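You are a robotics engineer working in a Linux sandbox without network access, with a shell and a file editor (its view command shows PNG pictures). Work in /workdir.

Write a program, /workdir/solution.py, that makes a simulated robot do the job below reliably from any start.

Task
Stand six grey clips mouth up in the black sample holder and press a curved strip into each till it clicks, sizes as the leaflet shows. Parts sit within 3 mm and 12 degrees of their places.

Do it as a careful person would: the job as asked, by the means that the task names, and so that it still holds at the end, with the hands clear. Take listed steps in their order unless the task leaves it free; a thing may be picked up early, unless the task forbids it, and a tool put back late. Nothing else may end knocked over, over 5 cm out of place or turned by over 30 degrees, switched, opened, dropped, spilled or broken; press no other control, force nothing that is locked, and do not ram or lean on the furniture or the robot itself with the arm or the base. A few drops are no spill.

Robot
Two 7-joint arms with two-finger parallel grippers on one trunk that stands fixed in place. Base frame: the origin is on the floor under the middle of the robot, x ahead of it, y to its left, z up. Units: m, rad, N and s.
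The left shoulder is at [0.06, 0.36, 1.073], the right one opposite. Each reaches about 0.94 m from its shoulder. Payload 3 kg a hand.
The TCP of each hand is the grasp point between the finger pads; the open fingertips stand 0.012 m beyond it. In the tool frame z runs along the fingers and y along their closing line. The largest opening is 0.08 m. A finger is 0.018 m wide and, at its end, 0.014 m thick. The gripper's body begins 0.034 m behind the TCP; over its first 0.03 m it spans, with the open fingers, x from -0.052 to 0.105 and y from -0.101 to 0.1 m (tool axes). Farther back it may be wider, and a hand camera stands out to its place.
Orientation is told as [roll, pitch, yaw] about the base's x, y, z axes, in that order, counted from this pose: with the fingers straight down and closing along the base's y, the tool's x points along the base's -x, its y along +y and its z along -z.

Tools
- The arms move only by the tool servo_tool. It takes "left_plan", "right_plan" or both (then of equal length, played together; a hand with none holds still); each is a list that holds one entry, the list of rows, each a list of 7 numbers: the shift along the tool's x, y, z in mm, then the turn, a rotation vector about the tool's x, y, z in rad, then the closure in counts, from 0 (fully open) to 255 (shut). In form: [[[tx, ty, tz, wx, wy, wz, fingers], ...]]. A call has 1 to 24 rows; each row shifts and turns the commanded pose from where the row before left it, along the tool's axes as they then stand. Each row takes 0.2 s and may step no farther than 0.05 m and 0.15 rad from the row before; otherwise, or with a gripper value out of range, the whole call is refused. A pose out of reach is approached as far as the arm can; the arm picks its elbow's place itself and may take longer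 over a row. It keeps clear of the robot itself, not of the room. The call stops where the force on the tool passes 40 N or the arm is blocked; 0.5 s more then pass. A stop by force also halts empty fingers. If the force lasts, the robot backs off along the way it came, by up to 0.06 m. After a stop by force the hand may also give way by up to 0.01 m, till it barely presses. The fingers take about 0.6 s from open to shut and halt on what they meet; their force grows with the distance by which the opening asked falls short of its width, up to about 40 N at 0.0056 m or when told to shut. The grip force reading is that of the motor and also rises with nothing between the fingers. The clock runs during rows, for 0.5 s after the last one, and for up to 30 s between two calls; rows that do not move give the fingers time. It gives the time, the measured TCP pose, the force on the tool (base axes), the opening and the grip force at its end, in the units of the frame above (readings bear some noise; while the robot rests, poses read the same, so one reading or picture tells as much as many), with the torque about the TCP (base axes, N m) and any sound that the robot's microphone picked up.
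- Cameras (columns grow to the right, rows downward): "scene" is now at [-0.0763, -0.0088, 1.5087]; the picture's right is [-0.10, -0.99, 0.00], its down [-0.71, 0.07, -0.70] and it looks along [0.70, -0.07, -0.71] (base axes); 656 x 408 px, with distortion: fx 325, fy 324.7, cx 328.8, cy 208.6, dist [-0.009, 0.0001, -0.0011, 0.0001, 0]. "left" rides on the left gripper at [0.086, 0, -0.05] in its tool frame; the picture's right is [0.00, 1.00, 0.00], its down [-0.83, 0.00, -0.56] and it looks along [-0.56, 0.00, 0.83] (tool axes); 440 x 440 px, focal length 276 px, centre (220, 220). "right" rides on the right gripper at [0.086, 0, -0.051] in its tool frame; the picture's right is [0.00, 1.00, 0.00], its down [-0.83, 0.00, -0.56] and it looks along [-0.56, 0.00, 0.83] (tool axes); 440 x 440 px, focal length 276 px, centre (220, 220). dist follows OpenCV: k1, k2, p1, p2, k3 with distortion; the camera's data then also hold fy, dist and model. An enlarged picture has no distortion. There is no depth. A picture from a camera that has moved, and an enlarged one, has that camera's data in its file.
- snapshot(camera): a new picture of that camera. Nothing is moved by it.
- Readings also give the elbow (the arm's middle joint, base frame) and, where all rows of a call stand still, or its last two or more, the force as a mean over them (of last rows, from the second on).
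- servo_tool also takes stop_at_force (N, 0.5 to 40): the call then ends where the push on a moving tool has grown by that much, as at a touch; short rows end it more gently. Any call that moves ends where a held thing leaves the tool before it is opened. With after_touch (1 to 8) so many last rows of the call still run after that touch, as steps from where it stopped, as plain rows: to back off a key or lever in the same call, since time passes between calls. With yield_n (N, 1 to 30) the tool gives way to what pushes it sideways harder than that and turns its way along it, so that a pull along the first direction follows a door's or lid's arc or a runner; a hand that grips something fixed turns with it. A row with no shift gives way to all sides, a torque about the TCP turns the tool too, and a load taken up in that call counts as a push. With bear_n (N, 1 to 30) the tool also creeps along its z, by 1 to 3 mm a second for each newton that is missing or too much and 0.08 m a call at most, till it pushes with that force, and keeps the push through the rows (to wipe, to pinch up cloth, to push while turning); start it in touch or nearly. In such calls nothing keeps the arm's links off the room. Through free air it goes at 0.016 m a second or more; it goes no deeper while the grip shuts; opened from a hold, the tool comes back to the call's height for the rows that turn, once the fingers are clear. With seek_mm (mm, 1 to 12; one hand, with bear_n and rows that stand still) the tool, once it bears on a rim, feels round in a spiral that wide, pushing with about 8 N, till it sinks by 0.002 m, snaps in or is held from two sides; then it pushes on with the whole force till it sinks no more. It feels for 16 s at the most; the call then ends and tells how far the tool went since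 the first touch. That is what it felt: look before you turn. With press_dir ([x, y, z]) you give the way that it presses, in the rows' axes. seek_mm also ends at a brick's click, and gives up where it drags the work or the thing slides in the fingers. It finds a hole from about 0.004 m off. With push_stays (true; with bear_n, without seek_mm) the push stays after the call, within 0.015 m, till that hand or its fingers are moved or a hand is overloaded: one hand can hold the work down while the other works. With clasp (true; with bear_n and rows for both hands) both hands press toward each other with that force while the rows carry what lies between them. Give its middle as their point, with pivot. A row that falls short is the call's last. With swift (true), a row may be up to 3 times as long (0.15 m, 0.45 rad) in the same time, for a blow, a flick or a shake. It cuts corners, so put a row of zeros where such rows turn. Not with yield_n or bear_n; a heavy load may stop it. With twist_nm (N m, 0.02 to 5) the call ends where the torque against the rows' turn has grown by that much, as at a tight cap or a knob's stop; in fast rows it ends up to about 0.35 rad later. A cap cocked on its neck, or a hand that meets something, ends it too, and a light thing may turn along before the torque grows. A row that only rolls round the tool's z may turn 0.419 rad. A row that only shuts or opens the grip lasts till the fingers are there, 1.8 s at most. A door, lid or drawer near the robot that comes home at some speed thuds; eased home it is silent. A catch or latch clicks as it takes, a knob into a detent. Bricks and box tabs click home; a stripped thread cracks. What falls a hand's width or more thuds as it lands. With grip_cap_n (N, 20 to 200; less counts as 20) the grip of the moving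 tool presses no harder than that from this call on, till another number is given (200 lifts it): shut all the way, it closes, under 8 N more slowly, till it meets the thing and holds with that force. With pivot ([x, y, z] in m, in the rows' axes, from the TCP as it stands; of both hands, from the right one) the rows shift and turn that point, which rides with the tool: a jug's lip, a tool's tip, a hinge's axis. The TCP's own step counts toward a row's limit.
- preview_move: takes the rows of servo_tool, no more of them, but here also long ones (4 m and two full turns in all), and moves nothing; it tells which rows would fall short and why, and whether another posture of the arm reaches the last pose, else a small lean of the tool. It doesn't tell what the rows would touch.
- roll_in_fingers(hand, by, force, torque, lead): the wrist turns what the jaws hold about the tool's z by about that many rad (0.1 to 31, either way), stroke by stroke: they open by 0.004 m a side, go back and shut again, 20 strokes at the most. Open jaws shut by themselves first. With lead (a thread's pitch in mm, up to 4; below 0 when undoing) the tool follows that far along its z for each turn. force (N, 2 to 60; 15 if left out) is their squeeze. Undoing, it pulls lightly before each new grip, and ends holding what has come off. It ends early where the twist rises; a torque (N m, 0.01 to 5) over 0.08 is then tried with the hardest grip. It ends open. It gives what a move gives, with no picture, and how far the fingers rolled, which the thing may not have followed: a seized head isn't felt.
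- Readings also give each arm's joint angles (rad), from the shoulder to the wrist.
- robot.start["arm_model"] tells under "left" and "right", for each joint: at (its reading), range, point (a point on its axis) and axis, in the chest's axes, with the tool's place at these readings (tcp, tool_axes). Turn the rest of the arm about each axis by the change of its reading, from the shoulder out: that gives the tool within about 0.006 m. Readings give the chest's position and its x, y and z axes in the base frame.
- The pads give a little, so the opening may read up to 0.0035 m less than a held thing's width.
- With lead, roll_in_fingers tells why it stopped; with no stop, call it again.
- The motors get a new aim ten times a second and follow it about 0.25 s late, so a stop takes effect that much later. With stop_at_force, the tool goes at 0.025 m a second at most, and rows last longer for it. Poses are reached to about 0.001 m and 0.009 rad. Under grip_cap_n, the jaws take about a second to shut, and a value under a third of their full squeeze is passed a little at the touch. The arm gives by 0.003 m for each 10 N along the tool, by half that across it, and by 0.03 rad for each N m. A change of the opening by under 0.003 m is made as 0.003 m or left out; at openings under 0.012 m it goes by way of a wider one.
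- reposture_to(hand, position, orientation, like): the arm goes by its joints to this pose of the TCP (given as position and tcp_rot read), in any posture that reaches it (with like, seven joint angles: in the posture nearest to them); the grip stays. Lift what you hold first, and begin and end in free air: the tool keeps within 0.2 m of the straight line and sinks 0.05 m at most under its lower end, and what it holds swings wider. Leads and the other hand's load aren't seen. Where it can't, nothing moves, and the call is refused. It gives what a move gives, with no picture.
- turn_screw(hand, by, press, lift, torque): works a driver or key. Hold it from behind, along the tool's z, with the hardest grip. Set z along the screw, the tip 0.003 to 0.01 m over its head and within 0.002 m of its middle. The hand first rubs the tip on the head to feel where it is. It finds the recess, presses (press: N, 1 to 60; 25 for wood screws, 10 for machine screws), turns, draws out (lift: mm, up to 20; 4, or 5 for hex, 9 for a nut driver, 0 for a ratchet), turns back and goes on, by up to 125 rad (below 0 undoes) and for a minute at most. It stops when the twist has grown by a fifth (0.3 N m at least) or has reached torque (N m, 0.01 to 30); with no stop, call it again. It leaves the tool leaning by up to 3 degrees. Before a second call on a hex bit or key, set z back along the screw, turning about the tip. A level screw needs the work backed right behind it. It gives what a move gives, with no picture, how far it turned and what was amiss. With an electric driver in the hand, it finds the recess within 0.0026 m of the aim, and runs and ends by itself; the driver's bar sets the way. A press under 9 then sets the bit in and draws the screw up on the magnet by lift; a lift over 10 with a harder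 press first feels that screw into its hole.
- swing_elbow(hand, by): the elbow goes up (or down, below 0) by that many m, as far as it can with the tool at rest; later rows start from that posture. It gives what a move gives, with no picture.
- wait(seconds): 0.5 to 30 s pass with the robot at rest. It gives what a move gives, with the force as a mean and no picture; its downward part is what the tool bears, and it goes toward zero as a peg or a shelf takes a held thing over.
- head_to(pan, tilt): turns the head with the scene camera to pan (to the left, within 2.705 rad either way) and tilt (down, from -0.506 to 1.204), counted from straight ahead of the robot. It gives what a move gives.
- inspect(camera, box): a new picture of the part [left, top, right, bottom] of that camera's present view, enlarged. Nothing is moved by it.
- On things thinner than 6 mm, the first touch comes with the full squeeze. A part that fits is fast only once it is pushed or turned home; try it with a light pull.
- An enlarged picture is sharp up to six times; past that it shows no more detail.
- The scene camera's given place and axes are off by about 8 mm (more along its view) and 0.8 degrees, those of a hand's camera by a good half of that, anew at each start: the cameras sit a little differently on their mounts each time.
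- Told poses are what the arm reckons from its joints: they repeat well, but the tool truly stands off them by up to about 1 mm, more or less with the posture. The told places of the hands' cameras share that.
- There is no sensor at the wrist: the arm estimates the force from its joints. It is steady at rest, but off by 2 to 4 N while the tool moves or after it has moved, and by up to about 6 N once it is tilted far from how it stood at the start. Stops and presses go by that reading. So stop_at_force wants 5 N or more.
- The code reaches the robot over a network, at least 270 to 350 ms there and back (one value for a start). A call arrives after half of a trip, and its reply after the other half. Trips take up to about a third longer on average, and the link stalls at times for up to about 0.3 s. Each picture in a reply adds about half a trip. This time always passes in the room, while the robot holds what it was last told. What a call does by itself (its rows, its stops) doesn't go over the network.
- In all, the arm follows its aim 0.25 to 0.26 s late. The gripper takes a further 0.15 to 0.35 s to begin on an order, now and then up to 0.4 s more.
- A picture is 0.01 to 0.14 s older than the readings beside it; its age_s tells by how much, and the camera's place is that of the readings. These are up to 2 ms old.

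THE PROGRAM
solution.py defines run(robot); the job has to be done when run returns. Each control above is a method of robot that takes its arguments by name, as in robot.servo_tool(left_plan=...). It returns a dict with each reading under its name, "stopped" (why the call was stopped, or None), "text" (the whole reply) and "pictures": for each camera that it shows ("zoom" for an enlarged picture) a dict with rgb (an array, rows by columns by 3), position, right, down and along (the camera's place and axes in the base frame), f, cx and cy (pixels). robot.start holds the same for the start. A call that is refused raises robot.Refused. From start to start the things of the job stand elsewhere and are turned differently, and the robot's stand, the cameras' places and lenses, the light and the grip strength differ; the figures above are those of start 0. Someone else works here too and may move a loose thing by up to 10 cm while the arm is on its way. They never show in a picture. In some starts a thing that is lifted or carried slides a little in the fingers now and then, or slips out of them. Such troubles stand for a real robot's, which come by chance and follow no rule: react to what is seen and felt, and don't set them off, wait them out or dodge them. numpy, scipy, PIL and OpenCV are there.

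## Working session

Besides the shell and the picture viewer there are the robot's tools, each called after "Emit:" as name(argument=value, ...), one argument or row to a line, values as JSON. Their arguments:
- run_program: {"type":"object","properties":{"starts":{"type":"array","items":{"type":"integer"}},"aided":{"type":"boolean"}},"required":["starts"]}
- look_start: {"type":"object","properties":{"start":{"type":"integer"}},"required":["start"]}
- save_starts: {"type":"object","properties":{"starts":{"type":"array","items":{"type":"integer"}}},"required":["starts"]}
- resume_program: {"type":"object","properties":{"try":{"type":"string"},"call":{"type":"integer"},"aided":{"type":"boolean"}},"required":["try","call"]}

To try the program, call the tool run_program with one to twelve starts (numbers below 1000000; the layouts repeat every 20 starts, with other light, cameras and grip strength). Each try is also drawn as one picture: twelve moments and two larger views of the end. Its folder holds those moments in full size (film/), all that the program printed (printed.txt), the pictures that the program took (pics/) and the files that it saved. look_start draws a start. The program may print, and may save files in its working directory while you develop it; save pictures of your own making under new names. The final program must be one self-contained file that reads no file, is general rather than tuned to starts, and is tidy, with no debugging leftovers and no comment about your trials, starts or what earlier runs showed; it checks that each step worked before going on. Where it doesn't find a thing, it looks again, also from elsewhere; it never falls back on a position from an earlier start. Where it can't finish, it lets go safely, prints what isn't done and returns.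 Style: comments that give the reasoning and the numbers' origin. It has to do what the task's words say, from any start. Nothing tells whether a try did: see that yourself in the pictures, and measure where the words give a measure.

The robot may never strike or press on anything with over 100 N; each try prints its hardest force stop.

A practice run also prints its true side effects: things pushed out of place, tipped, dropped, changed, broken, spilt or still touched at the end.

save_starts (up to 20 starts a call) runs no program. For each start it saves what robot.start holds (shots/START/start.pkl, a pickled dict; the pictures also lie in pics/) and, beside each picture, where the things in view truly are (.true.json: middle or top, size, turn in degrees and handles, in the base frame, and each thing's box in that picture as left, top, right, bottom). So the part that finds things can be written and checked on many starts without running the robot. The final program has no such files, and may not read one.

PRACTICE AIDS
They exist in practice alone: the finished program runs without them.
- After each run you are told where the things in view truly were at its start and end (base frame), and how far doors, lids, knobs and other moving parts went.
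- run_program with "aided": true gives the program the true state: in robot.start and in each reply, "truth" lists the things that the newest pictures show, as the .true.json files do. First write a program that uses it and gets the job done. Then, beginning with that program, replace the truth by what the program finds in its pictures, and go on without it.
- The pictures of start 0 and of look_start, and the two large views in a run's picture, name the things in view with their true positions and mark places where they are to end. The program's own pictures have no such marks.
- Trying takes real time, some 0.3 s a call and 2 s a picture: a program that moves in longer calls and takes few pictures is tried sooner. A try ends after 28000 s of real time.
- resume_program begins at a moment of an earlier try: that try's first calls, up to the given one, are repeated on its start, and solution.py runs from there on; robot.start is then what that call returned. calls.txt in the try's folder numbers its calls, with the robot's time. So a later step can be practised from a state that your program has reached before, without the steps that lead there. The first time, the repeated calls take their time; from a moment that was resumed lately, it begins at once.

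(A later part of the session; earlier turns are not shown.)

```bash
cd /workdir; cat src/a_*.py src/b_*.py src/c_*.py
```

```text
"""Stand six clips in the sample holder and press a curved strip into each.

The right arm does the work. The head camera finds the mat; the hand camera finds the holder, the racks and the
parts, by fitting their edges in enlarged pictures. The parts go together with half a millimetre of play or less,
which is under the arm's and the camera's errors. So a held part is measured against its socket in one picture,
its height is taken by touch, and the last bit of the way is felt.

Each step is checked by the grip's width, by a picture or by the click. After a setback the parts are looked for
anew, and one that has fallen over is tipped back by quarter turns.

Lengths are in mm, angles in degrees and forces in N. Frames are told in the robot's base frame.
"""

import collections
import contextlib
import copy
import heapq
import itertools

import cv2
import numpy as np
from scipy.spatial.transform import Rotation

UP = np.array([0.0, 0.0, 1.0])


class Setback(Exception):
    """A step has not worked. It may work after a fresh look."""


# ---------------------------------------------------------------------------
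# Poses: 4 x 4 matrices
# ---------------------------------------------------------------------------

def pose(position=(0, 0, 0), rotation=np.eye(3)):
    frame = np.eye(4)
    frame[:3, :3], frame[:3, 3] = rotation, position
    return frame


def turn(x=0.0, y=0.0, z=0.0):
    """The rotation matrix of a rotation vector in degrees."""
    return cv2.Rodrigues(np.radians(np.array([x, y, z], float)))[0]


def inverse(frame):
    return pose(-frame[:3, 3] @ frame[:3, :3], frame[:3, :3].T)


def apply(frame, points):
    return np.asarray(points, float) @ frame[:3, :3].T + frame[:3, 3]


def nudged(frame, change):
    """The frame shifted along and turned about its own axes by six numbers."""
    return frame @ pose(change[:3], turn(*change[3:]))


def turned(frame, pivot, angles):
    """The frame turned about a point by a rotation vector, both in its own axes."""
    return frame @ pose(pivot, turn(*angles)) @ pose(-pivot)


def raised(frame, height):
    return pose(height * UP) @ frame


def difference(frame, other):
    """The six numbers that nudge frame onto other."""
    change = inverse(frame) @ other
    return np.r_[change[:3, 3], Rotation.from_matrix(change[:3, :3]).as_rotvec(degrees=True)]


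def angle_between(frame, other):
    return np.linalg.norm(difference(frame, other)[3:])


def unit(vectors):
    return vectors / np.maximum(np.linalg.norm(vectors, axis=-1, keepdims=True), 1e-9)


def heading(vector):
    return np.degrees(np.arctan2(vector[1], vector[0]))


def wrapped(angle):
    return (angle + 180) % 360 - 180


def robust_solve(residuals, start, spread, noise, rounds=3):
    """Gauss-Newton with Cauchy weights, so that stray edges hardly count. The spread ties each unknown to zero."""
    values, spread = np.array(start, float), np.asarray(spread, float)
    steps = np.eye(len(values)) * 0.01
    for _ in range(rounds):
        errors = residuals(values)
        slopes = np.column_stack([(residuals(values + step) - errors) / 0.01 for step in steps])
        scale = max(noise, 1.5 * np.median(abs(errors)))  # the median's estimate of a standard deviation
        weighted = slopes.T / (scale ** 2 + errors ** 2)
        values -= np.linalg.solve(weighted @ slopes + np.diag(spread ** -2),
                                  weighted @ errors + values / spread ** 2)
    return values


# ---------------------------------------------------------------------------
# Solids: arrays of boxes, each box as its middle and three half edges
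# ---------------------------------------------------------------------------

def boxes(*spans):
    """The solid of boxes that span (x0, x1, y0, y1, z0, z1)."""
    limits = np.array(spans, float).reshape(-1, 3, 2)
    halves = abs(limits[..., 1] - limits[..., 0]) / 2
    return np.concatenate([limits.mean(2)[:, None], halves[:, :, None] * np.eye(3)], axis=1)


NOTHING = boxes()


def placed(frame, solid):
    moved = solid @ frame[:3, :3].T
    moved[:, 0] += frame[:3, 3]
    return moved


def grown(solid, margin):
    return np.concatenate([solid[:, :1], solid[:, 1:] + margin * unit(solid[:, 1:])], axis=1)


def corners(solid):
    return solid[:, :1] + np.array(list(itertools.product((-1, 1), repeat=3))) @ solid[:, 1:]


def box_coordinates(points, solid):
    """Each point in each box's own measure, which runs from -1 to 1 inside the box. The axes are [xyz, box, point]."""
    scaled = (solid[:, 1:] / (solid[:, 1:] ** 2).sum(2, keepdims=True)).transpose(1, 0, 2)
    return scaled @ points.T - (scaled * solid[:, 0]).sum(2, keepdims=True)


def inside(points, solid):
    return (abs(box_coordinates(points, solid)) < 1).all(0).any(0)


def in_sight(points, eye, solid):
    """Which points are seen from the eye past the solid (the slab test). Grazing it by 0.03 mm hides nothing."""
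    start = box_coordinates(points, solid).astype(np.float32)
    slowness = 1 / (box_coordinates(eye[None], solid).astype(np.float32) - start + np.float32(1e-9))
    centre, half = -start * slowness, abs(slowness)
    crossed = np.minimum((centre + half).min(0), 1) - np.maximum((centre - half).max(0), 0)
    return crossed.max(0, initial=0) * np.linalg.norm(eye - points, axis=1) < 0.03


def clearance(one, other, enough=12.0):
    """The least gap between two solids, up to enough, by their separating axes; it errs on the low side."""
    apart = abs(one[:, None, 0] - other[:, 0]) - abs(one[:, None, 1:]).sum(2) - abs(other[:, 1:]).sum(1)
    near, close = np.nonzero(apart.max(2) < enough)
    a, b = one[near], other[close]
    crossed = np.cross(a[:, 1:, None], b[:, None, 1:]).reshape(-1, 9, 3)
    axes = unit(np.concatenate([a[:, 1:], b[:, 1:], crossed], axis=1))
    spans = abs(np.concatenate([a[:, :1] - b[:, :1], a[:, 1:], b[:, 1:]], axis=1) @ axes.transpose(0, 2, 1))
    return (spans[:, 0] - spans[:, 1:].sum(1)).max(1).min(initial=enough)


# ---------------------------------------------------------------------------
# The things' shapes, measured in enlarged pictures from several sides
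# ---------------------------------------------------------------------------

# A way to grip a part: the closing line, the width, points (one per square mm) that the pads can press on,
# and how far up from the fingertips the hold must reach.
Pinch = collections.namedtuple('Pinch', 'line width touch depth', defaults=[2.0])


class Shape:
    """Points and tangents along a thing's edges, and the solid that it fills."""

    def __init__(self, points, tangents, solid=NOTHING):
        self.points, self.tangents, self.solid, self.hull = points, tangents, solid, solid
        self.middle = (points.min(0) + points.max(0)) / 2
        self.radius = np.linalg.norm(points - self.middle, axis=1).max()

    def edges(self, eye):
        seen = in_sight(self.points, eye, self.solid)
        return self.points[seen], self.tangents[seen]


def along_lines(lines, spacing):
    """Points and tangents along the (start, end) lines."""
    points, tangents = [], []
    for start, end in np.array(lines, float):
        count = max(1, int(np.linalg.norm(end - start) / spacing))
        points.append(start + np.outer((np.arange(count) + 0.5) / count, end - start))
        tangents.append(np.tile(unit(end - start), (count, 1)))
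    return np.vstack(points), np.vstack(tangents)


def box_edges(spacing, *spans):
    """Points, tangents and solid of boxes put together. An edge has one or three quarters round it filled."""
    solid, signs = boxes(*spans), list(itertools.product((-1, 1), repeat=2))
    lines = []
    for box, axis, (a, b) in itertools.product(solid, range(3), signs):
        half, second, third = np.roll(box[1:], axis, axis=0)
        lines.append(box[0] + a * second + b * third + [-half, half])
    points, tangents = along_lines(lines, spacing)
    filled = sum(inside(points + 0.07 * (a * np.roll(tangents, 1, 1) + b * np.roll(tangents, 2, 1)), solid)
                 for a, b in signs)
    return points[filled % 2 == 1], tangents[filled % 2 == 1], solid


def mirrored(*spans):
    return [span for x0, x1, *rest in spans for span in ((x0, x1, *rest), (-x1, -x0, *rest))]


class ClipShape(Shape):
    """The origin is under the foot, x runs along the clip, z up to its mouth; the slotted face looks to -y.

    Clips and strips both have:
      pinches     the ways to grip it; the first is the one to fit it with
      grip_point  where the pads sit for that
      free_foot   how much must stay bare under the fingers: the socket's or the clip's height, and a gap
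      twist       how far it may turn between the pads
      rests       (quarter turns still needed, side up) for each way in which it can lie
      fall        how far it may be let fall onto a rest
      flips       the turns after which it looks nearly the same
    """

    name, size = 'clip', np.array([14.4, 4.4, 13.9])
    grip_point, free_foot, twist, fall = np.array([0, 0, 13.5]), 7.3, 20, 0.0
    rests = [(0, UP), *[(1, side * axis) for axis in np.eye(3)[:2] for side in (-1, 1)], (2, -UP)]
    flips = [turn(y=quarters) @ turn(z=half) for quarters in range(0, 360, 90) for half in (0, 180)][1:]

    def __init__(self):
        super().__init__(*box_edges(
            0.5,
            *mirrored((5.87, 7.2, -2.2, 2.2, 0, 13.9),           # end posts
                      (3.85, 4.6, -1.72, 1.72, 0.55, 13.35),     # guides of the strip
                      (4.6, 5.87, -1.63, 1.63, 0.17, 1.43),      # bridges between them
                      (4.6, 5.87, -1.63, 1.63, 12.47, 13.73),
                      (2.17, 3.85, -1.72, -0.95, 1.94, 11.96)),  # outer ribs
            (-1.23, 1.23, -1.72, -0.95, 1.94, 11.96),            # middle rib
            (-3.85, 3.85, -1.72, -0.95, 11.96, 13.22),           # bars over and under the slots
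            (-3.85, 3.85, -1.72, -0.95, 0.68, 1.94),
            (-3.85, 3.85, -0.95, 1.72, 0.68, 1.46),              # floor
            (-3.85, 3.85, 0.95, 1.72, 4.7, 9.77)))               # band across the back
        self.hull = boxes((-7.2, 7.2, -2.2, 2.2, 0, 13.9))
        cells = np.mgrid[-6.5:7, -1.5:2, 0.45:13.9].reshape(3, -1).T
        self.pinches = [Pinch(-axis, width, np.unique(cells + np.outer((self.middle - cells) @ axis, axis), axis=0))
                        for axis, width in zip(np.eye(3), self.size)]


class StripShape(Shape):
    """A straight foot and an arc. The origin is at the foot's end, z runs up it, the arc bends to +x.

    Lying with its arch up, it can be gripped for fitting at once. Lying on its arch, the pads reach below it
    once it is turned, so it has to fall the last bit.
    """

    WIDTH, THICKNESS, STRAIGHT, BEVEL = 7.4, 1.2, 12.0, 0.3
    grip_point, free_foot, twist, fall = np.array([2.2, 0, 22.0]), 15.8, 0, 10.0

    def __init__(self, name, bend_radius, sweep):
        self.name, self.bend_radius = name, bend_radius
        self.length = self.STRAIGHT + bend_radius * np.radians(sweep)
        middle, tangent, normal = self.profile((np.arange(8) + 0.5) / 8 * self.length)
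        side = np.array([0.0, 1.0, 0.0])
        across = np.tile(side * self.WIDTH / 2, (8, 1))
        super().__init__(np.vstack([middle + across, middle - across]), np.vstack([tangent, tangent]),
                         np.stack([middle, normal * self.THICKNESS / 2, across, tangent * self.length / 16], 1))
        line = self.profile(np.linspace(0, self.length, int(2 * self.length)))[0]
        chord, bulge = line[-1], np.cross(unit(line[-1]), side)
        # By its edges; or, once it has fallen on an edge, from end to end or by the faces of its foot.
        self.pinches = [Pinch(side, self.WIDTH, line),
                        Pinch(unit(chord), np.linalg.norm(chord) + 0.8,
                              chord / 2 + np.outer(np.linspace(-3.6, 3.6, 24), side), 4.0),
                        Pinch(np.array([1.0, 0, 0]), self.THICKNESS, np.mgrid[0:1, -3:4, 0.5:12].reshape(3, -1).T)]
        self.rests = [(0, bulge), (1, side), (1, -side), (2, -bulge)]
        self.flips = [turn(*180 * bulge)]

    def profile(self, lengths):
        """The middle line's points, tangents and outward normals at lengths from the foot."""
        bend = np.maximum(lengths - self.STRAIGHT, 0) / self.bend_radius
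        sin, cos, zero = np.sin(bend), np.cos(bend), np.zeros_like(bend)
        rise = np.minimum(lengths, self.STRAIGHT) + self.bend_radius * sin
        return np.c_[self.bend_radius * (1 - cos), zero, rise], np.c_[sin, zero, cos], np.c_[-cos, zero, sin]

    def edges(self, eye):
        """The outline from the eye: the outermost corners of each cross section and of both ends."""
        half_width, half_thick, across = self.WIDTH / 2, self.THICKNESS / 2, np.array([0.0, 1.0, 0.0])
        middle, tangent, normal = self.profile(np.arange(0.6, self.length - 0.5, 0.5))
        corners = np.array([(a * (half_width - cut), b * (half_thick - self.BEVEL + cut))
                            for a in (-1, 1) for b in (-1, 1) for cut in (0, self.BEVEL)])
        section = corners[None, :, :1] * across + corners[None, :, 1:] * normal[:, None]
        sideways = np.einsum('ijk,ik->ij', section, np.cross(tangent, eye - middle))
        rows = np.arange(len(middle))
        points = [middle + section[rows, pick(sideways, axis=1)] for pick in (np.argmin, np.argmax)]
        tangents = [tangent, tangent]
        for end, way, face, outward in zip(*self.profile(np.array([0, self.length])), (-1, 1)):
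            side = -np.sign((eye - end) @ face) * np.sign((eye - end) @ way * outward)
            points.append(end + side * half_thick * face + np.outer(np.linspace(-2.8, 2.8, 16), across))
            tangents.append(np.tile(across, (16, 1)))
        return np.vstack(points), np.vstack(tangents)


CLIP = ClipShape()
STRIPS = [StripShape('short strip', 22.5, 66), StripShape('medium strip', 27.7, 80),
          StripShape('long strip', 33.8, 98)]
SHAPES = [CLIP, *STRIPS]

# Holder and racks: the origin is on top of the plate amid the row of six, y runs along the row.
# The holder has a tab at each end, and its hull takes in the screw heads on them.
ROW = 90.0 - 36.0 * np.arange(6)
HOLDER_HEIGHT, RACK_HEIGHT, SOCKET_HEIGHT = 8.0, 6.0, 5.8
SOCKETS = [(-5.6, 5.6, y - 10.6, y + 10.6, 0, SOCKET_HEIGHT) for y in ROW]
SOCKET = Shape(*box_edges(0.7, (-5.6, 5.6, -10.6, 10.6, 0, SOCKET_HEIGHT)))
HOLDER = Shape(*box_edges(2.0, (-25.5, 19.5, -116, 116, -HOLDER_HEIGHT, 0), *SOCKETS,
                          (-12, 12, 116, 139, -HOLDER_HEIGHT, -4), (-12, 12, -139, -116, -HOLDER_HEIGHT, -4)))
HOLDER.hull = np.vstack([HOLDER.solid, boxes((-4.7, 4.7, 124, 134, -4, 0), (-4.7, 4.7, -134, -124, -4, 0))])
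CLIP_RACK = Shape(*box_edges(2.0, (-12, 12, -108, 108, -RACK_HEIGHT, 0), *SOCKETS))
STRIP_RACK = Shape(*box_edges(2.0, (-14, 14, -108.5, 108.5, -RACK_HEIGHT, 0),
                              *[(-4, 4, y - 7.3, y + 7.3, 0, 7) for y in ROW]))


def resting(shape, up, spot):
    """The frame of a part that rests on the spot with this side up."""
    rotation = Rotation.align_vectors([UP], [up])[0].as_matrix()
    middle = rotation @ shape.middle
    return pose(spot - [middle[0], middle[1], (corners(shape.hull) @ up).min()], rotation)


# ---------------------------------------------------------------------------
# Pictures, and fitting shapes to their edges
# ---------------------------------------------------------------------------

GAMMA = 2.6  # undoing this tone curve puts a blurred edge's steepest point on the true edge

# A fit's support is the share of its edge points that the pictures show: about 0.85 on a thing, 0.25 by chance.
GLIMPSED = 0.45  # enough for a part that is expected there, in one picture and in the fingers' shade
SEEN = 0.55      # halfway between chance and truth
FOUND = 0.65     # needed in a search, where many tries raise what chance can reach
SURE = 0.78      # further tries would not do much better

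Match = collections.namedtuple('Match', 'evidence support shape frame')


class Picture:
    """A picture and its camera's frame. blockers is the solid that may stand in its view."""

    def __init__(self, shot, mount=np.zeros(6), blockers=NOTHING):
        axes = Rotation.from_matrix(np.column_stack([shot['right'], shot['down'], shot['along']]))
        self.told = pose(1000 * np.array(shot['position']), axes.as_matrix())
        self.frame = nudged(self.told, mount)
        self.focal, self.centre = shot['f'], np.array([shot['cx'], shot['cy']]) - 0.5
        self.rgb = np.asarray(shot['rgb'], np.float32)
        self.blockers, self.maps = blockers, {}

    @property
    def eye(self):
        return self.frame[:3, 3]

    def project(self, points, frame=None):
        local = apply(inverse(self.frame if frame is None else frame), points)
        return self.centre + self.focal * local[..., :2] / np.maximum(local[..., 2:], 1.0)

    def rays(self, pixels):
        flat = (np.asarray(pixels, float) - self.centre) / self.focal
        return np.concatenate([flat, np.ones_like(flat[..., :1])], -1) @ self.frame[:3, :3].T

    def on_plane(self, pixels, height):
        """Where the pixels' rays meet the level plane at this height."""
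        rays = self.rays(pixels)
        return self.eye + rays * (height - self.eye[2]) / rays[..., 2:]

    def contains(self, pixels, margin):
        return ((pixels >= margin) & (pixels < np.array(self.rgb.shape[1::-1]) - margin)).all(-1)

    def sample(self, pixels):
        pixels = pixels.astype(np.float32)
        return cv2.remap(self.rgb, pixels[..., 0], pixels[..., 1], cv2.INTER_CUBIC,
                         borderMode=cv2.BORDER_REPLICATE)

    def covered_by(self, solid):
        mask = np.zeros(self.rgb.shape[:2], np.uint8)
        for pixels in np.round(self.project(corners(solid))).astype(np.int32):
            cv2.fillConvexPoly(mask, cv2.convexHull(pixels), 1)
        return mask > 0

    def outline(self, shape, frame):
        """The shape's visible edge points (in its own frame), their pixels and the edges' normals there."""
        points, tangents = shape.edges(apply(inverse(frame), self.eye))
        world = apply(frame, points)
        pixels = self.project(world)
        seen = self.contains(pixels, 4) & in_sight(world, self.eye, self.blockers)
        along = unit(self.project(apply(frame, points + 0.1 * tangents)) - pixels)
        return points[seen], pixels[seen], np.c_[-along[:, 1], along[:, 0]][seen]

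    def find_edges(self, pixels, normals, reach):
        """The offset along each normal to the likeliest edge within reach, and its slope in grey levels a pixel."""
        if not len(pixels):
            return np.zeros(0), np.zeros(0)
        offsets = np.arange(-np.ceil(reach) - 2.5, np.ceil(reach) + 2.6, 0.5)
        line = pixels[:, None] + offsets[:, None] * normals[:, None]
        sideways = np.c_[-normals[:, 1], normals[:, 0]][:, None]
        profile = np.maximum(sum(self.sample(line + k * sideways) for k in (-1.5, -0.5, 0.5, 1.5)) / 4, 1)
        slope = np.linalg.norm(profile[:, 2:] - profile[:, :-2], axis=2) / np.sqrt(3)
        offsets, rows = offsets[1:-1], np.arange(len(pixels))[:, None]
        peak = (slope >= np.roll(slope, 1, 1)) & (slope >= np.roll(slope, -1, 1)) & (abs(offsets) <= reach)
        merit = peak * np.sqrt(slope) * np.exp(-(offsets / reach) ** 2)
        best = np.clip(np.argmax(merit, 1), 3, len(offsets) - 4)[:, None]
        # The edge's exact place is the centroid of the slope's crest in linear light.
        light = (profile / 255) ** GAMMA
        crest = (light[:, 2:] - light[:, :-2])[rows, best + np.arange(-3, 4)]
        crest = (crest * crest[:, 3:4] / (light[rows, best + 1] + 0.01)).sum(2)
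        crest = np.maximum(crest - 0.4 * crest.max(1, keepdims=True), 0) + 1e-12
        found = (crest * offsets[best + np.arange(-3, 4)]).sum(1) / crest.sum(1)
        return found, (slope * peak)[rows, best][:, 0]


def near_sight_line(solid, point, camera, radius):
    """Those boxes of the solid that can hide anything within radius of the point."""
    along = np.linspace(point, camera[:3, 3], 40)
    return solid[(abs(box_coordinates(along, grown(solid, radius + 5))) < 1).all(0).any(1)]


def blobs(mask):
    """The pixels (column, row) of each connected patch of the mask, largest first."""
    count, labels = cv2.connectedComponents(mask.astype(np.uint8))
    order = np.argsort(-np.bincount(labels.ravel(), minlength=count)[1:])[:40] + 1
    return [np.argwhere(labels == label)[:, ::-1] for label in order]


def opened(mask, size):
    """The mask without what is thinner than size pixels."""
    disc = cv2.getStructuringElement(cv2.MORPH_ELLIPSE, (size, size))
    return cv2.morphologyEx(mask.astype(np.uint8), cv2.MORPH_OPEN, disc) > 0


def fit(shape, frame, pictures, spread, reaches=(6, 4, 2.5, 2)):
    """Move the shape from the frame onto the pictures' edges, looking for them within ever fewer pixels.

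    The spread tells how far the frame may be off, along and about its own axes.
    """
    change = np.zeros(6)
    for reach in reaches:
        matches = []
        for picture in pictures:
            points, pixels, normals = picture.outline(shape, nudged(frame, change))
            offsets, slopes = picture.find_edges(pixels, normals, reach)
            good = slopes > 2.5  # grey levels a pixel: above the grain
            matches.append((picture, points[good], (pixels + offsets[:, None] * normals)[good], normals[good]))
        if sum(len(match[1]) for match in matches) < 12:
            break

        def residuals(values):
            place = nudged(frame, values)
            return np.concatenate([((picture.project(apply(place, points)) - found) * normals).sum(1)
                                   for picture, points, found, normals in matches])

        change = robust_solve(residuals, change, spread, 0.5, rounds=2)
    return nudged(frame, change)


def edge_hits(shape, frame, pictures):
    """For each of the shape's visible edge points, how surely (0 to 1) the pictures show it within a pixel."""
    hits = []
    for picture in pictures:
        _, pixels, normals = picture.outline(shape, frame)
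        offsets, slopes = picture.find_edges(pixels, normals, 2)
        hits.append(np.clip(slopes / 3 - 0.5, 0, 1) * (abs(offsets) < 1))
    return np.concatenate(hits)


def support(hits):
    """The share of hits; fewer than 20 points prove little."""
    return hits.sum() / max(len(hits), 20)


def evidence(hits):
    """Hits less misses, which ranks shapes that show more or fewer edges."""
    return (hits - SEEN).sum()


def edge_maps(picture, shrink):
    """Edge strength across each of eight directions. All that is well above the grain (3) counts alike."""
    if shrink not in picture.maps:
        small = cv2.GaussianBlur(cv2.resize(picture.rgb, None, fx=1 / shrink, fy=1 / shrink,
                                            interpolation=cv2.INTER_AREA), (0, 0), 0.6)
        dx, dy = (cv2.Sobel(small, -1, *order, scale=1 / 8) for order in ((1, 0), (0, 1)))
        across = np.array([np.sqrt(((dx * np.cos(angle) + dy * np.sin(angle)) ** 2).mean(2))
                           for angle in np.arange(8) * np.pi / 8], np.float32)
        along = np.roll(across, 4, axis=0)
        picture.maps[shrink] = (across ** 2 - along ** 2) / (across ** 2 + along ** 2 + 3.0 ** 2)
    return picture.maps[shrink]


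def search(shape, frames, pictures, radius, shrink=2):
    """Slide each frame's outline over the pictures by up to radius mm. Gives the moved frames, best first.

    A frame goes where the pictures' lines of sight meet. With one picture it keeps its height.
    """
    middles = np.array([apply(frame, shape.middle) for frame in frames])
    scores, pulls = np.zeros(len(frames)), np.zeros((len(frames), 3))
    stiffness = np.tile(0.01 * np.outer(UP, UP), (len(frames), 1, 1))
    for picture in pictures:
        span = int(radius * picture.focal / np.linalg.norm(middles[0] - picture.eye) / shrink) + 1
        maps = np.pad(edge_maps(picture, shrink), ((0, 0), (span, span + 1), (span, span + 1)))
        windows = np.lib.stride_tricks.sliding_window_view(maps, (2 * span + 1,) * 2, axis=(1, 2))
        for index, (frame, middle) in enumerate(zip(frames, middles)):
            _, pixels, normals = picture.outline(shape, frame)
            column, row = np.round((pixels + 0.5) / shrink - 0.5).astype(int).T
            direction = np.round(np.arctan2(normals[:, 1], normals[:, 0]) * 8 / np.pi).astype(int) % 8
            matches = windows[direction, row, column].sum(0) / np.sqrt(max(len(pixels), 20))
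            shift = (np.array(np.unravel_index(np.argmax(matches), matches.shape))[::-1] - span) * shrink
            ray = unit(picture.rays(picture.project(middle) + shift))
            across = np.eye(3) - np.outer(ray, ray)
            scores[index] += matches.max()
            stiffness[index] += across
            pulls[index] += across @ (picture.eye - middle)
    moves = np.linalg.solve(stiffness, pulls[..., None])[..., 0]
    return [pose(moves[index]) @ frames[index] for index in np.argsort(-scores)]


def locate(shape, frames, pictures, radius, spread, tries=1, shrink=2):
    """Search from these frames and fit the best few. Gives the best one's support and frame."""
    fits = [fit(shape, frame, pictures, spread) for frame in search(shape, frames, pictures, radius, shrink)[:tries]]
    return max(((support(edge_hits(shape, frame, pictures)), frame) for frame in fits), key=lambda found: found[0])


def tied(picture, shape, frame, radius=3):
    """A copy of the picture, its camera shifted so that it shows the shape at this frame."""
    seen = fit(shape, search(shape, [frame], [picture], radius)[0], [picture], [2, 2, 2, 0.01, 0.01, 0.01], (5, 3, 2))
    view = copy.copy(picture)
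    view.frame = pose((frame - seen)[:3, 3]) @ picture.frame
    return view


def slid(frame, point, eye, rise):
    """The frame moved along the line of sight to a point, so that it rises by this much and looks the same."""
    return pose((point - eye) * rise / (point - eye)[2]) @ frame


def recognise(shape, frames, pictures, radius, slack, tries=1):
    """Like locate, for pictures from several stances, which the arm's error sets a mm or two apart.

    So each picture is tied to the shape, and only the turn (by about slack degrees) has to suit them all.
    Gives a Match for each try, at the mean of the places that the pictures tell.
    """
    ways = unit(np.array([way for way in itertools.product((0, -1, 1), repeat=3) if np.count_nonzero(way) != 2]))
    matches = []
    for frame in search(shape, frames, pictures, radius, shrink=3)[:tries]:
        for step in (0.9, 0.6, 0.4):  # fitting only catches a turn of under 5 degrees, so climb there first
            nearby = [turned(frame, shape.middle, step * slack * way) for way in ways]
            frame = search(shape, nearby, pictures, 3, shrink=3)[0]
        for reaches in ((8, 6, 4), (4, 2.5, 2)):
            views = [tied(picture, shape, frame) for picture in pictures]
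            frame = fit(shape, frame, views, [1, 1, 1, slack, slack, slack], reaches)
        hits = edge_hits(shape, frame, views)
        shift = np.mean([picture.eye - view.eye for picture, view in zip(pictures, views)], axis=0)
        matches.append(Match(evidence(hits), support(hits), shape, pose(shift) @ frame))
    return matches
```

```bash
cd /workdir; cat src/d_*.py src/e_*.py
```

```text
# ---------------------------------------------------------------------------
# The arm
# ---------------------------------------------------------------------------

FINGERS_DOWN = np.diag([-1.0, 1.0, -1.0])
FULL_OPENING = 80.0
FINGERTIP = 12.0   # how far the fingers reach beyond the TCP
MIDDLE_YAW = 60.0  # the wrist turns about half a turn to either side of this

# The hand in tool axes, from the robot's data and from side views; 1.5 mm more covers its tilt error.
HAND_BODY = grown(np.vstack([
    boxes((-22, 22, -102, 102, -50, -34), (-32, 32, -104, 104, -110, -50),  # gripper
          (-54, -22, -18, 18, -85, -45), (22, 100, -15, 15, -100, -65),     # connector and camera stalk
          (-55, 55, -55, 55, -135, -110), (-90, 90, -90, 90, -300, -135)),  # wrist
    placed(pose([93, 0, -60.5], turn(y=-34)), boxes((-13, 13, -21, 21, -13, 13)))]), 1.5)


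def finger_solid(opening):
    """Each finger as its chamfered tip, its pad and the two steps of its shank, as the hand camera shows them."""
    pieces = [(6, 0, 14.5, 9, 12), (9, 0, 14.5, -5, 9), (10, 8, 20.5, -12, -5), (11, 8, 26, -34, -12)]
    return boxes(*[(-half, half, side * (opening / 2 + inner), side * (opening / 2 + outer), top, bottom)
                   for half, inner, outer, top, bottom in pieces for side in (-1, 1)])


def hand_solid(opening):
    return np.vstack([finger_solid(opening), HAND_BODY])


def pad_shape(opening):
    """The lines where the black pads meet the white fingers, and the fingertips' outline."""
    lines = np.array([((9, 9.55, -4), (9, 9.55, 9)), ((-7, 8.35, -5), (7, 8.35, -5)), ((9, 14.4, 0), (9, 14.4, 9)),
                      ((9, 1.5, 10.3), (9, 13, 10.3)), ((-8.3, 1, -5), (-8.3, 7.5, -5))]) + [0, opening / 2, 0]
    return Shape(*along_lines([*lines, *lines * [1, -1, 1]], 0.5))


def tool_frame(stance):
    """The tool at a stance (x, y, z, yaw, pitch, roll). At yaw 0 its camera is nearest the robot; pitch lifts it."""
    yaw, pitch, roll = stance[3:]
    return pose(stance[:3], turn(z=yaw) @ turn(x=roll, y=pitch) @ FINGERS_DOWN)


def stance_of(frame, near_yaw=MIDDLE_YAW):
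    rotation = frame[:3, :3] @ FINGERS_DOWN
    yaw = heading([rotation[0, 0] + rotation[1, 1], rotation[1, 0] - rotation[0, 1]])
    roll, pitch, _ = Rotation.from_matrix(turn(z=-yaw) @ rotation).as_rotvec(degrees=True)
    return np.r_[frame[:3, 3], near_yaw + wrapped(yaw - near_yaw), pitch, roll]


def subdivided(stances, step, swing):
    """The way through these stances in steps of at most step mm and swing degrees."""
    way = [stances[0]]
    for start, end in itertools.pairwise(stances):
        count = max(np.linalg.norm((end - start)[:3]) / step, np.linalg.norm((end - start)[3:]) / swing, 1)
        way.extend(np.linspace(start, end, int(np.ceil(count)) + 1)[1:])
    return way


class Arm:
    """Moves one hand in base coordinates and takes its camera's pictures."""

    def __init__(self, robot, side):
        self.robot, self.side = robot, side
        self._read(robot.start)
        self.aim = stance_of(self.tool)  # rows add to the commanded pose, so it is kept beside the measured one
        self.closure = 0.0
        picture = Picture(robot.start['pictures'][side])
        self.camera, self.focal = inverse(self.tool) @ picture.told, picture.focal
        self.mount = np.zeros(6)  # how the camera truly sits, from its told place

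    def _read(self, reply):
        self.reply = reply
        self.tool = pose(1000 * np.array(reply[self.side + '_position']),
                         Rotation.from_euler('xyz', reply[self.side + '_tcp_rot']).as_matrix() @ FINGERS_DOWN)
        self.opening = 1000 * reply[self.side + '_width']
        self.force = np.array(reply[self.side + '_ft_force'])
        self.heard_snap = 'snap' in str(reply.get('heard'))

    def _plan(self, way):
        steps = [difference(*pair) for pair in itertools.pairwise(map(tool_frame, way))]
        return {self.side + '_plan': [[[*step[:3].tolist(), *np.radians(step[3:]).tolist(), self.closure]
                                       for step in steps]]}

    @property
    def stance(self):
        return stance_of(self.tool, self.aim[3])

    @property
    def fingers(self):
        return placed(self.tool, finger_solid(self.opening))

    def reaches(self, stances):
        way = subdivided([self.aim, *stances], 1000, 120)
        return 'every row is in reach' in self.robot.preview_move(**self._plan(way))['text']

    def follow(self, stances, step=35.0, **options):
        """Go straight through the stances. Gives the reason if the arm was stopped.

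        A row may go 50 mm and turn 8.6 degrees, and a call has 24 of them. A stop moves the commanded pose.
        """
        way = subdivided([self.aim, *stances], step, 7.5)
        for first in range(0, len(way) - 1, 24):
            leg = way[first:first + 25]
            self._read(self.robot.servo_tool(**self._plan(leg), **options))
            self.aim = leg[-1]
            if self.reply['stopped']:
                self.aim = stance_of(self.tool, leg[len(leg) // 2][3])
                if "on the row's line" in self.reply['stopped']:
                    line = unit(leg[-1][:3] - leg[0][:3])
                    self.aim = np.r_[leg[0][:3] + line * (line @ (self.aim - leg[0])[:3]), leg[-1][3:]]
                return self.reply['stopped']
        return None

    def arrives(self, *stances, step=35.0):
        """Go through free air. Tells whether the tool got there; falling short resets the commanded pose."""
        for way in (stances, stances[-1:]):
            if stopped := self.follow(way, step):
                raise Setback(f'the {self.side} arm was stopped: {stopped}')
            if abs(self.stance - self.aim).max() < 2.5:  # poses are reached to 1 mm and half a degree
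                return True
            self.aim = self.stance
        return False

    def go(self, *stances, step=35.0):
        if not self.arrives(*stances, step=step):
            raise Setback(f'the {self.side} arm does not get to its place')

    def swing_elbow(self, rise):
        self._read(self.robot.swing_elbow(hand=self.side, by=rise / 1000))
        self.aim = self.stance

    def shift(self, offset, step=35.0, **options):
        return self.follow([self.aim + np.r_[offset, 0, 0, 0]], step, **options)

    def seek(self, force, width):
        """Bear down and feel round in a spiral till the load sinks; then push on with this force."""
        self.follow([self.aim] * 2, bear_n=force, seek_mm=width, press_dir=(-self.tool[2, :3]).tolist())
        self.aim = self.stance

    def set_opening(self, opening):
        self.closure = float(255 * (1 - opening / FULL_OPENING))
        self.follow([self.aim], grip_cap_n=40)  # the full squeeze: a strip is pushed home by the pads' friction

    def enlarge(self, box, blockers=NOTHING):
        shot = self.robot.inspect(camera=self.side, box=[int(side) for side in box])['pictures']['zoom']
        return Picture(shot, self.mount, np.vstack([self.fingers, blockers]))

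    def close_up(self, point, radius, blockers=NOTHING):
        """An enlarged picture of what lies within radius of the point; 74 pixels is the sharp limit of six times."""
        camera = nudged(self.tool @ self.camera, self.mount)
        local = apply(inverse(camera), point)
        half = np.clip(round(self.focal * radius / local[2]), 37, 220)
        middle = np.clip(np.round(220 + self.focal * local[:2] / local[2]), half, 440 - half)
        return self.enlarge([*(middle - half), *(middle + half)], near_sight_line(blockers, point, camera, radius))

    def aimed_at(self, point, distance, yaw, pitch):
        """The stance that has the point in the middle of the picture."""
        camera = tool_frame([0, 0, 0, yaw, pitch, 0]) @ self.camera
        return np.r_[point - apply(camera, [0, 0, distance]), yaw, pitch, 0]

    def calibrate_camera(self):
        """The told camera place is millimetres off. The hand's own fingertips show where it truly sits.

        Other openings put them before another background.
        """
        for opening in (50, 36, 64):
            self.set_opening(opening)
            picture = self.close_up(apply(self.tool, [0, 0, 3]), opening / 2 + 34)
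            picture.blockers = NOTHING
            guesses = [raised(self.tool, height) for height in np.arange(-18, 19, 1.5)]
            quality, seen = locate(pad_shape(self.opening), guesses, [picture], 18, [3, 3, 3, 0.3, 0.01, 0.3], 4)
            if quality > 0.75:
                self.mount = difference(picture.told, self.tool @ inverse(seen) @ picture.frame)
                return
        raise Setback('the hand camera does not see the fingertips')


# ---------------------------------------------------------------------------
# The bench: where the mat, the holder and the racks are
# ---------------------------------------------------------------------------

USUAL_TABLE_HEIGHT = 750.0        # only to aim the first look; the holder's size then gives the true height
MAT_BORDER = 45.0                 # from the blue mat to the table's edge
STRIP_SEAT = 1.0                  # height of a strip's end in its clip after the click
LEVEL = [3, 3, 3, 0.02, 0.02, 2]  # the spread of a thing that stands flat on the table


class Part:
    """A clip or a strip and where it is."""

    def __init__(self, shape, frame, slot=None):
        self.shape, self.frame = shape, frame
        self.slot = slot    # the frame in the rack that a strip comes from
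        self.socket = None  # where it has been fitted

    @property
    def middle(self):
        return apply(self.frame, self.shape.middle)

    @property
    def solid(self):
        return placed(self.frame, self.shape.hull)

    @property
    def bottom(self):
        return corners(self.solid)[..., 2].min()

    @property
    def rest(self):
        """The nearest of its shape's rests."""
        return max(self.shape.rests, key=lambda rest: self.frame[2, :3] @ rest[1])


class Bench:
    """The fixed things, and the loose parts that are known. limits are the table's corners in the holder's frame."""

    def __init__(self, holder, clip_rack, strip_rack, limits):
        self.holder, self.strip_rack, self.limits = holder, strip_rack, limits
        self.parts = []
        self.height, self.yaw = holder[2, 3] - HOLDER_HEIGHT, heading(holder[:3, 0])
        self.fixtures = np.vstack([placed(holder, HOLDER.hull), placed(clip_rack, CLIP_RACK.hull),
                                   placed(strip_rack, STRIP_RACK.hull)])
        (front, right), (back, left), top = *limits, -HOLDER_HEIGHT
        # The leaflet leans back by 30 degrees. The table on the left bears flat things; the one on the right
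        # is higher and crowded, so it counts as a wall. The top lies 1 mm low to let the pads work close to it.
        leaflet = placed(pose([back - 3, 0, top], turn(y=30)), boxes((0, 100, -900, 900, 0, 400)))
        self.room = placed(holder, np.vstack([leaflet, boxes(
            (front, back + 300, right, left, top - 60, top - 1),
            (front - 250, back, left + 5, left + 40, top - 60, top - 1),
            (front - 250, back, left + 40, left + 600, top - 60, top + 12),
            (front - 250, back, right - 300, right - 35, top - 60, top + 300))]))

    def things(self, without=()):
        return np.vstack([self.fixtures, *[part.solid for part in self.parts if part not in without]])

    def obstacles(self, without=()):
        return np.vstack([self.room, self.things(without)])

    def spot(self, x, y):
        """The point on the table at these coordinates of the holder."""
        return apply(self.holder, [x, y, -HOLDER_HEIGHT])

    def covers(self, points, margin):
        local = apply(inverse(self.holder), points)[..., :2]
        return ((local > self.limits[0] + margin) & (local < self.limits[1] - margin)).all(-1)

    def socket(self, index):
        return self.holder @ pose([0, ROW[index], 0])

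    def goal(self, shape, index):
        """Where the leaflet wants a part: the clip's slots face the labels and the strip bends away from them."""
        return self.socket(index) @ (pose(rotation=turn(z=-90)) if shape is CLIP else pose(STRIP_SEAT * UP))

    def fitted(self, index, clip):
        """The clip, or else the strip, that has been fitted at this socket."""
        return next((part for part in self.parts if part.socket == index and (part.shape is CLIP) == clip), None)

    def loose(self, shape):
        return [part for part in self.parts if part.shape is shape and part.socket is None]


def blue(picture):
    """The mat's hue is about 97 of 180; the margins allow for the cameras' colour casts."""
    hsv = cv2.cvtColor(picture.rgb.astype(np.uint8), cv2.COLOR_RGB2HSV)
    return opened(cv2.inRange(hsv, (85, 70, 50), (110, 255, 255)), 3)


def mat_pixels(picture):
    return next(iter(blobs(blue(picture))), np.zeros((0, 2), int))


def mat_middle(picture):
    """The middle of the blue mat (470 by 275 mm, perhaps half hidden), or None."""
    points = picture.on_plane(mat_pixels(picture), USUAL_TABLE_HEIGHT)
    if len(points) > 300:
        low, high = np.percentile(points, (1, 99), axis=0)
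        if 200 < np.linalg.norm(high - low) < 700:
            return (low + high) / 2
    return None


def bars(picture, mask, height):
    """Frames on the mask's patches that are about as large as the holder (232 by 45 mm), x pointing away."""
    for pixels in blobs(mask)[:6]:
        points = picture.on_plane(pixels, height)
        _, axes = np.linalg.eigh(np.cov(points[:, :2].T) if len(points) > 200 else np.eye(2))
        low, high = np.percentile(points[:, :2] @ axes, (1, 99), axis=0)
        if 170 < (high - low)[1] < 280 and (high - low)[0] < 75:
            away = axes[:, 0] * np.sign(axes[0, 0])
            yield pose([*axes @ (low + high) / 2, height], turn(z=heading(away)))


def locate_bar(shape, frame, picture, rises=(0,)):
    """Fit the holder or a rack, moving it along the line of sight to try other heights."""
    guesses = [slid(frame, frame[:3, 3], picture.eye, rise) @ pose(rotation=turn(z=yaw))
               for rise in rises for yaw in range(-3, 4)]
    spread = [3, 3, 3 if len(rises) > 1 else 0.01, *LEVEL[3:]]
    return locate(shape, guesses, [picture], 15, spread, tries=3, shrink=1)


def find_rack(shape, picture, holder, nearest, farthest):
    """A rack lies along the holder, between these values of its x. On the blue mat its white is the reddest band."""
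    band = np.mgrid[-10:11:2, -100:101:4, 0:1].transpose(1, 2, 3, 0)[:, :, 0]
    frames = [holder @ pose([x, 0, RACK_HEIGHT - HOLDER_HEIGHT]) for x in np.linspace(nearest, farthest, 40)]
    reddest = max(frames, key=lambda frame: picture.sample(picture.project(apply(frame, band)))[..., 0].mean())
    quality, frame = locate_bar(shape, reddest, picture)
    if quality < GLIMPSED:
        raise Setback('a white rack is not found')
    return frame


def refine_holder(arm, overview, holder):
    """Fit the holder from close by, and tilt the camera about the fingertips till the far view agrees."""
    far_tool, pictures = arm.tool, []
    for y, yaw in ((65, 0), (-65, 30)):
        point = apply(holder, [0, y, 0])
        arm.go(arm.aimed_at(point, 190, heading(holder[:3, 0]) + yaw, 15))
        pictures.append(arm.close_up(point, 75))
    close = holder
    for _ in range(3):
        quality, close = locate(HOLDER, [close], pictures, 12, LEVEL)
        holder = fit(HOLDER, holder, [overview], LEVEL)
        axis = np.cross(*[unit(frame[:3, 3] - far_tool[:3, 3]) for frame in (holder, close)])
        tilt = far_tool @ pose(rotation=turn(*np.degrees(axis) @ far_tool[:3, :3])) @ inverse(far_tool)
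        arm.mount, holder = difference(overview.told, tilt @ overview.frame), tilt @ holder
        for picture in (overview, *pictures):
            picture.frame = nudged(picture.told, arm.mount)
    if quality < SEEN:
        raise Setback('the holder is not recognised from close by')
    return pose(close[:3, 3], turn(z=heading(close[:3, 0])))


def read_bench(arm):
    """Make out the bench from a hand that looks down on the whole mat."""
    picture = arm.enlarge((0, 0, 440, 440))
    mat = mat_pixels(picture)
    if len(mat) < 5000:
        raise Setback('the mat is not in view')
    on_mat = cv2.fillConvexPoly(np.zeros(picture.rgb.shape[:2], np.uint8), cv2.convexHull(mat), 1) > 0
    green = picture.rgb[..., 1]
    black = green < 0.5 * np.median(green[mat[:, 1], mat[:, 0]])  # the holder reads a third of the mat
    found = [locate_bar(HOLDER, frame, picture, range(-48, 49, 8))
             for frame in bars(picture, on_mat & black, USUAL_TABLE_HEIGHT)]
    if not found:
        raise Setback('the black holder is not found')
    holder = refine_holder(arm, picture, max(found, key=lambda result: result[0])[1])
    table = holder[2, 3] - HOLDER_HEIGHT
    local = apply(inverse(holder), picture.on_plane(np.argwhere(on_mat & blue(picture))[:, ::-1], table))[:, :2]
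    limits = np.percentile(local, (0.3, 99.7), axis=0) + [[-MAT_BORDER], [MAT_BORDER]]
    limits[1, 0] = np.percentile(local[abs(local[:, 1]) < 100, 0], 99.7)  # the leaflet stands on the mat
    # A rack stands between the holder and the mat's edge: the empty one in front, that of the strips behind.
    clip_rack = find_rack(CLIP_RACK, picture, holder, -45, limits[0, 0] + MAT_BORDER + 12)
    strip_rack = find_rack(STRIP_RACK, picture, holder, 45, limits[1, 0] - 20)
    return Bench(holder, clip_rack, strip_rack, limits)


def find_bench(robot, arm):
    """Find the mat with the head, then the rest with the hand; look from elsewhere if that fails."""
    trouble = 'the blue mat is not found'
    for attempt, pan in enumerate((None, 0.0, -0.6, 0.6, -0.3)):
        if pan is not None:
            robot.head_to(pan=pan, tilt=0.8)
        middle = mat_middle(Picture(robot.snapshot(camera='scene')['pictures']['scene']))
        if middle is None:
            continue
        try:
            # From 430 mm the whole mat is in view; aiming 40 mm behind its middle keeps the fingers out of it.
            arm.go(arm.aimed_at(middle + [40, 0, 0], 430 + 15 * attempt, 0, 10 + 3 * attempt))
            arm.calibrate_camera()
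            return read_bench(arm)
        except Setback as setback:
            trouble = str(setback)
            arm.go(np.r_[arm.aim[:2], max(arm.aim[2], middle[2] + 280), 0, 0, 0])
    raise Setback(trouble)
```

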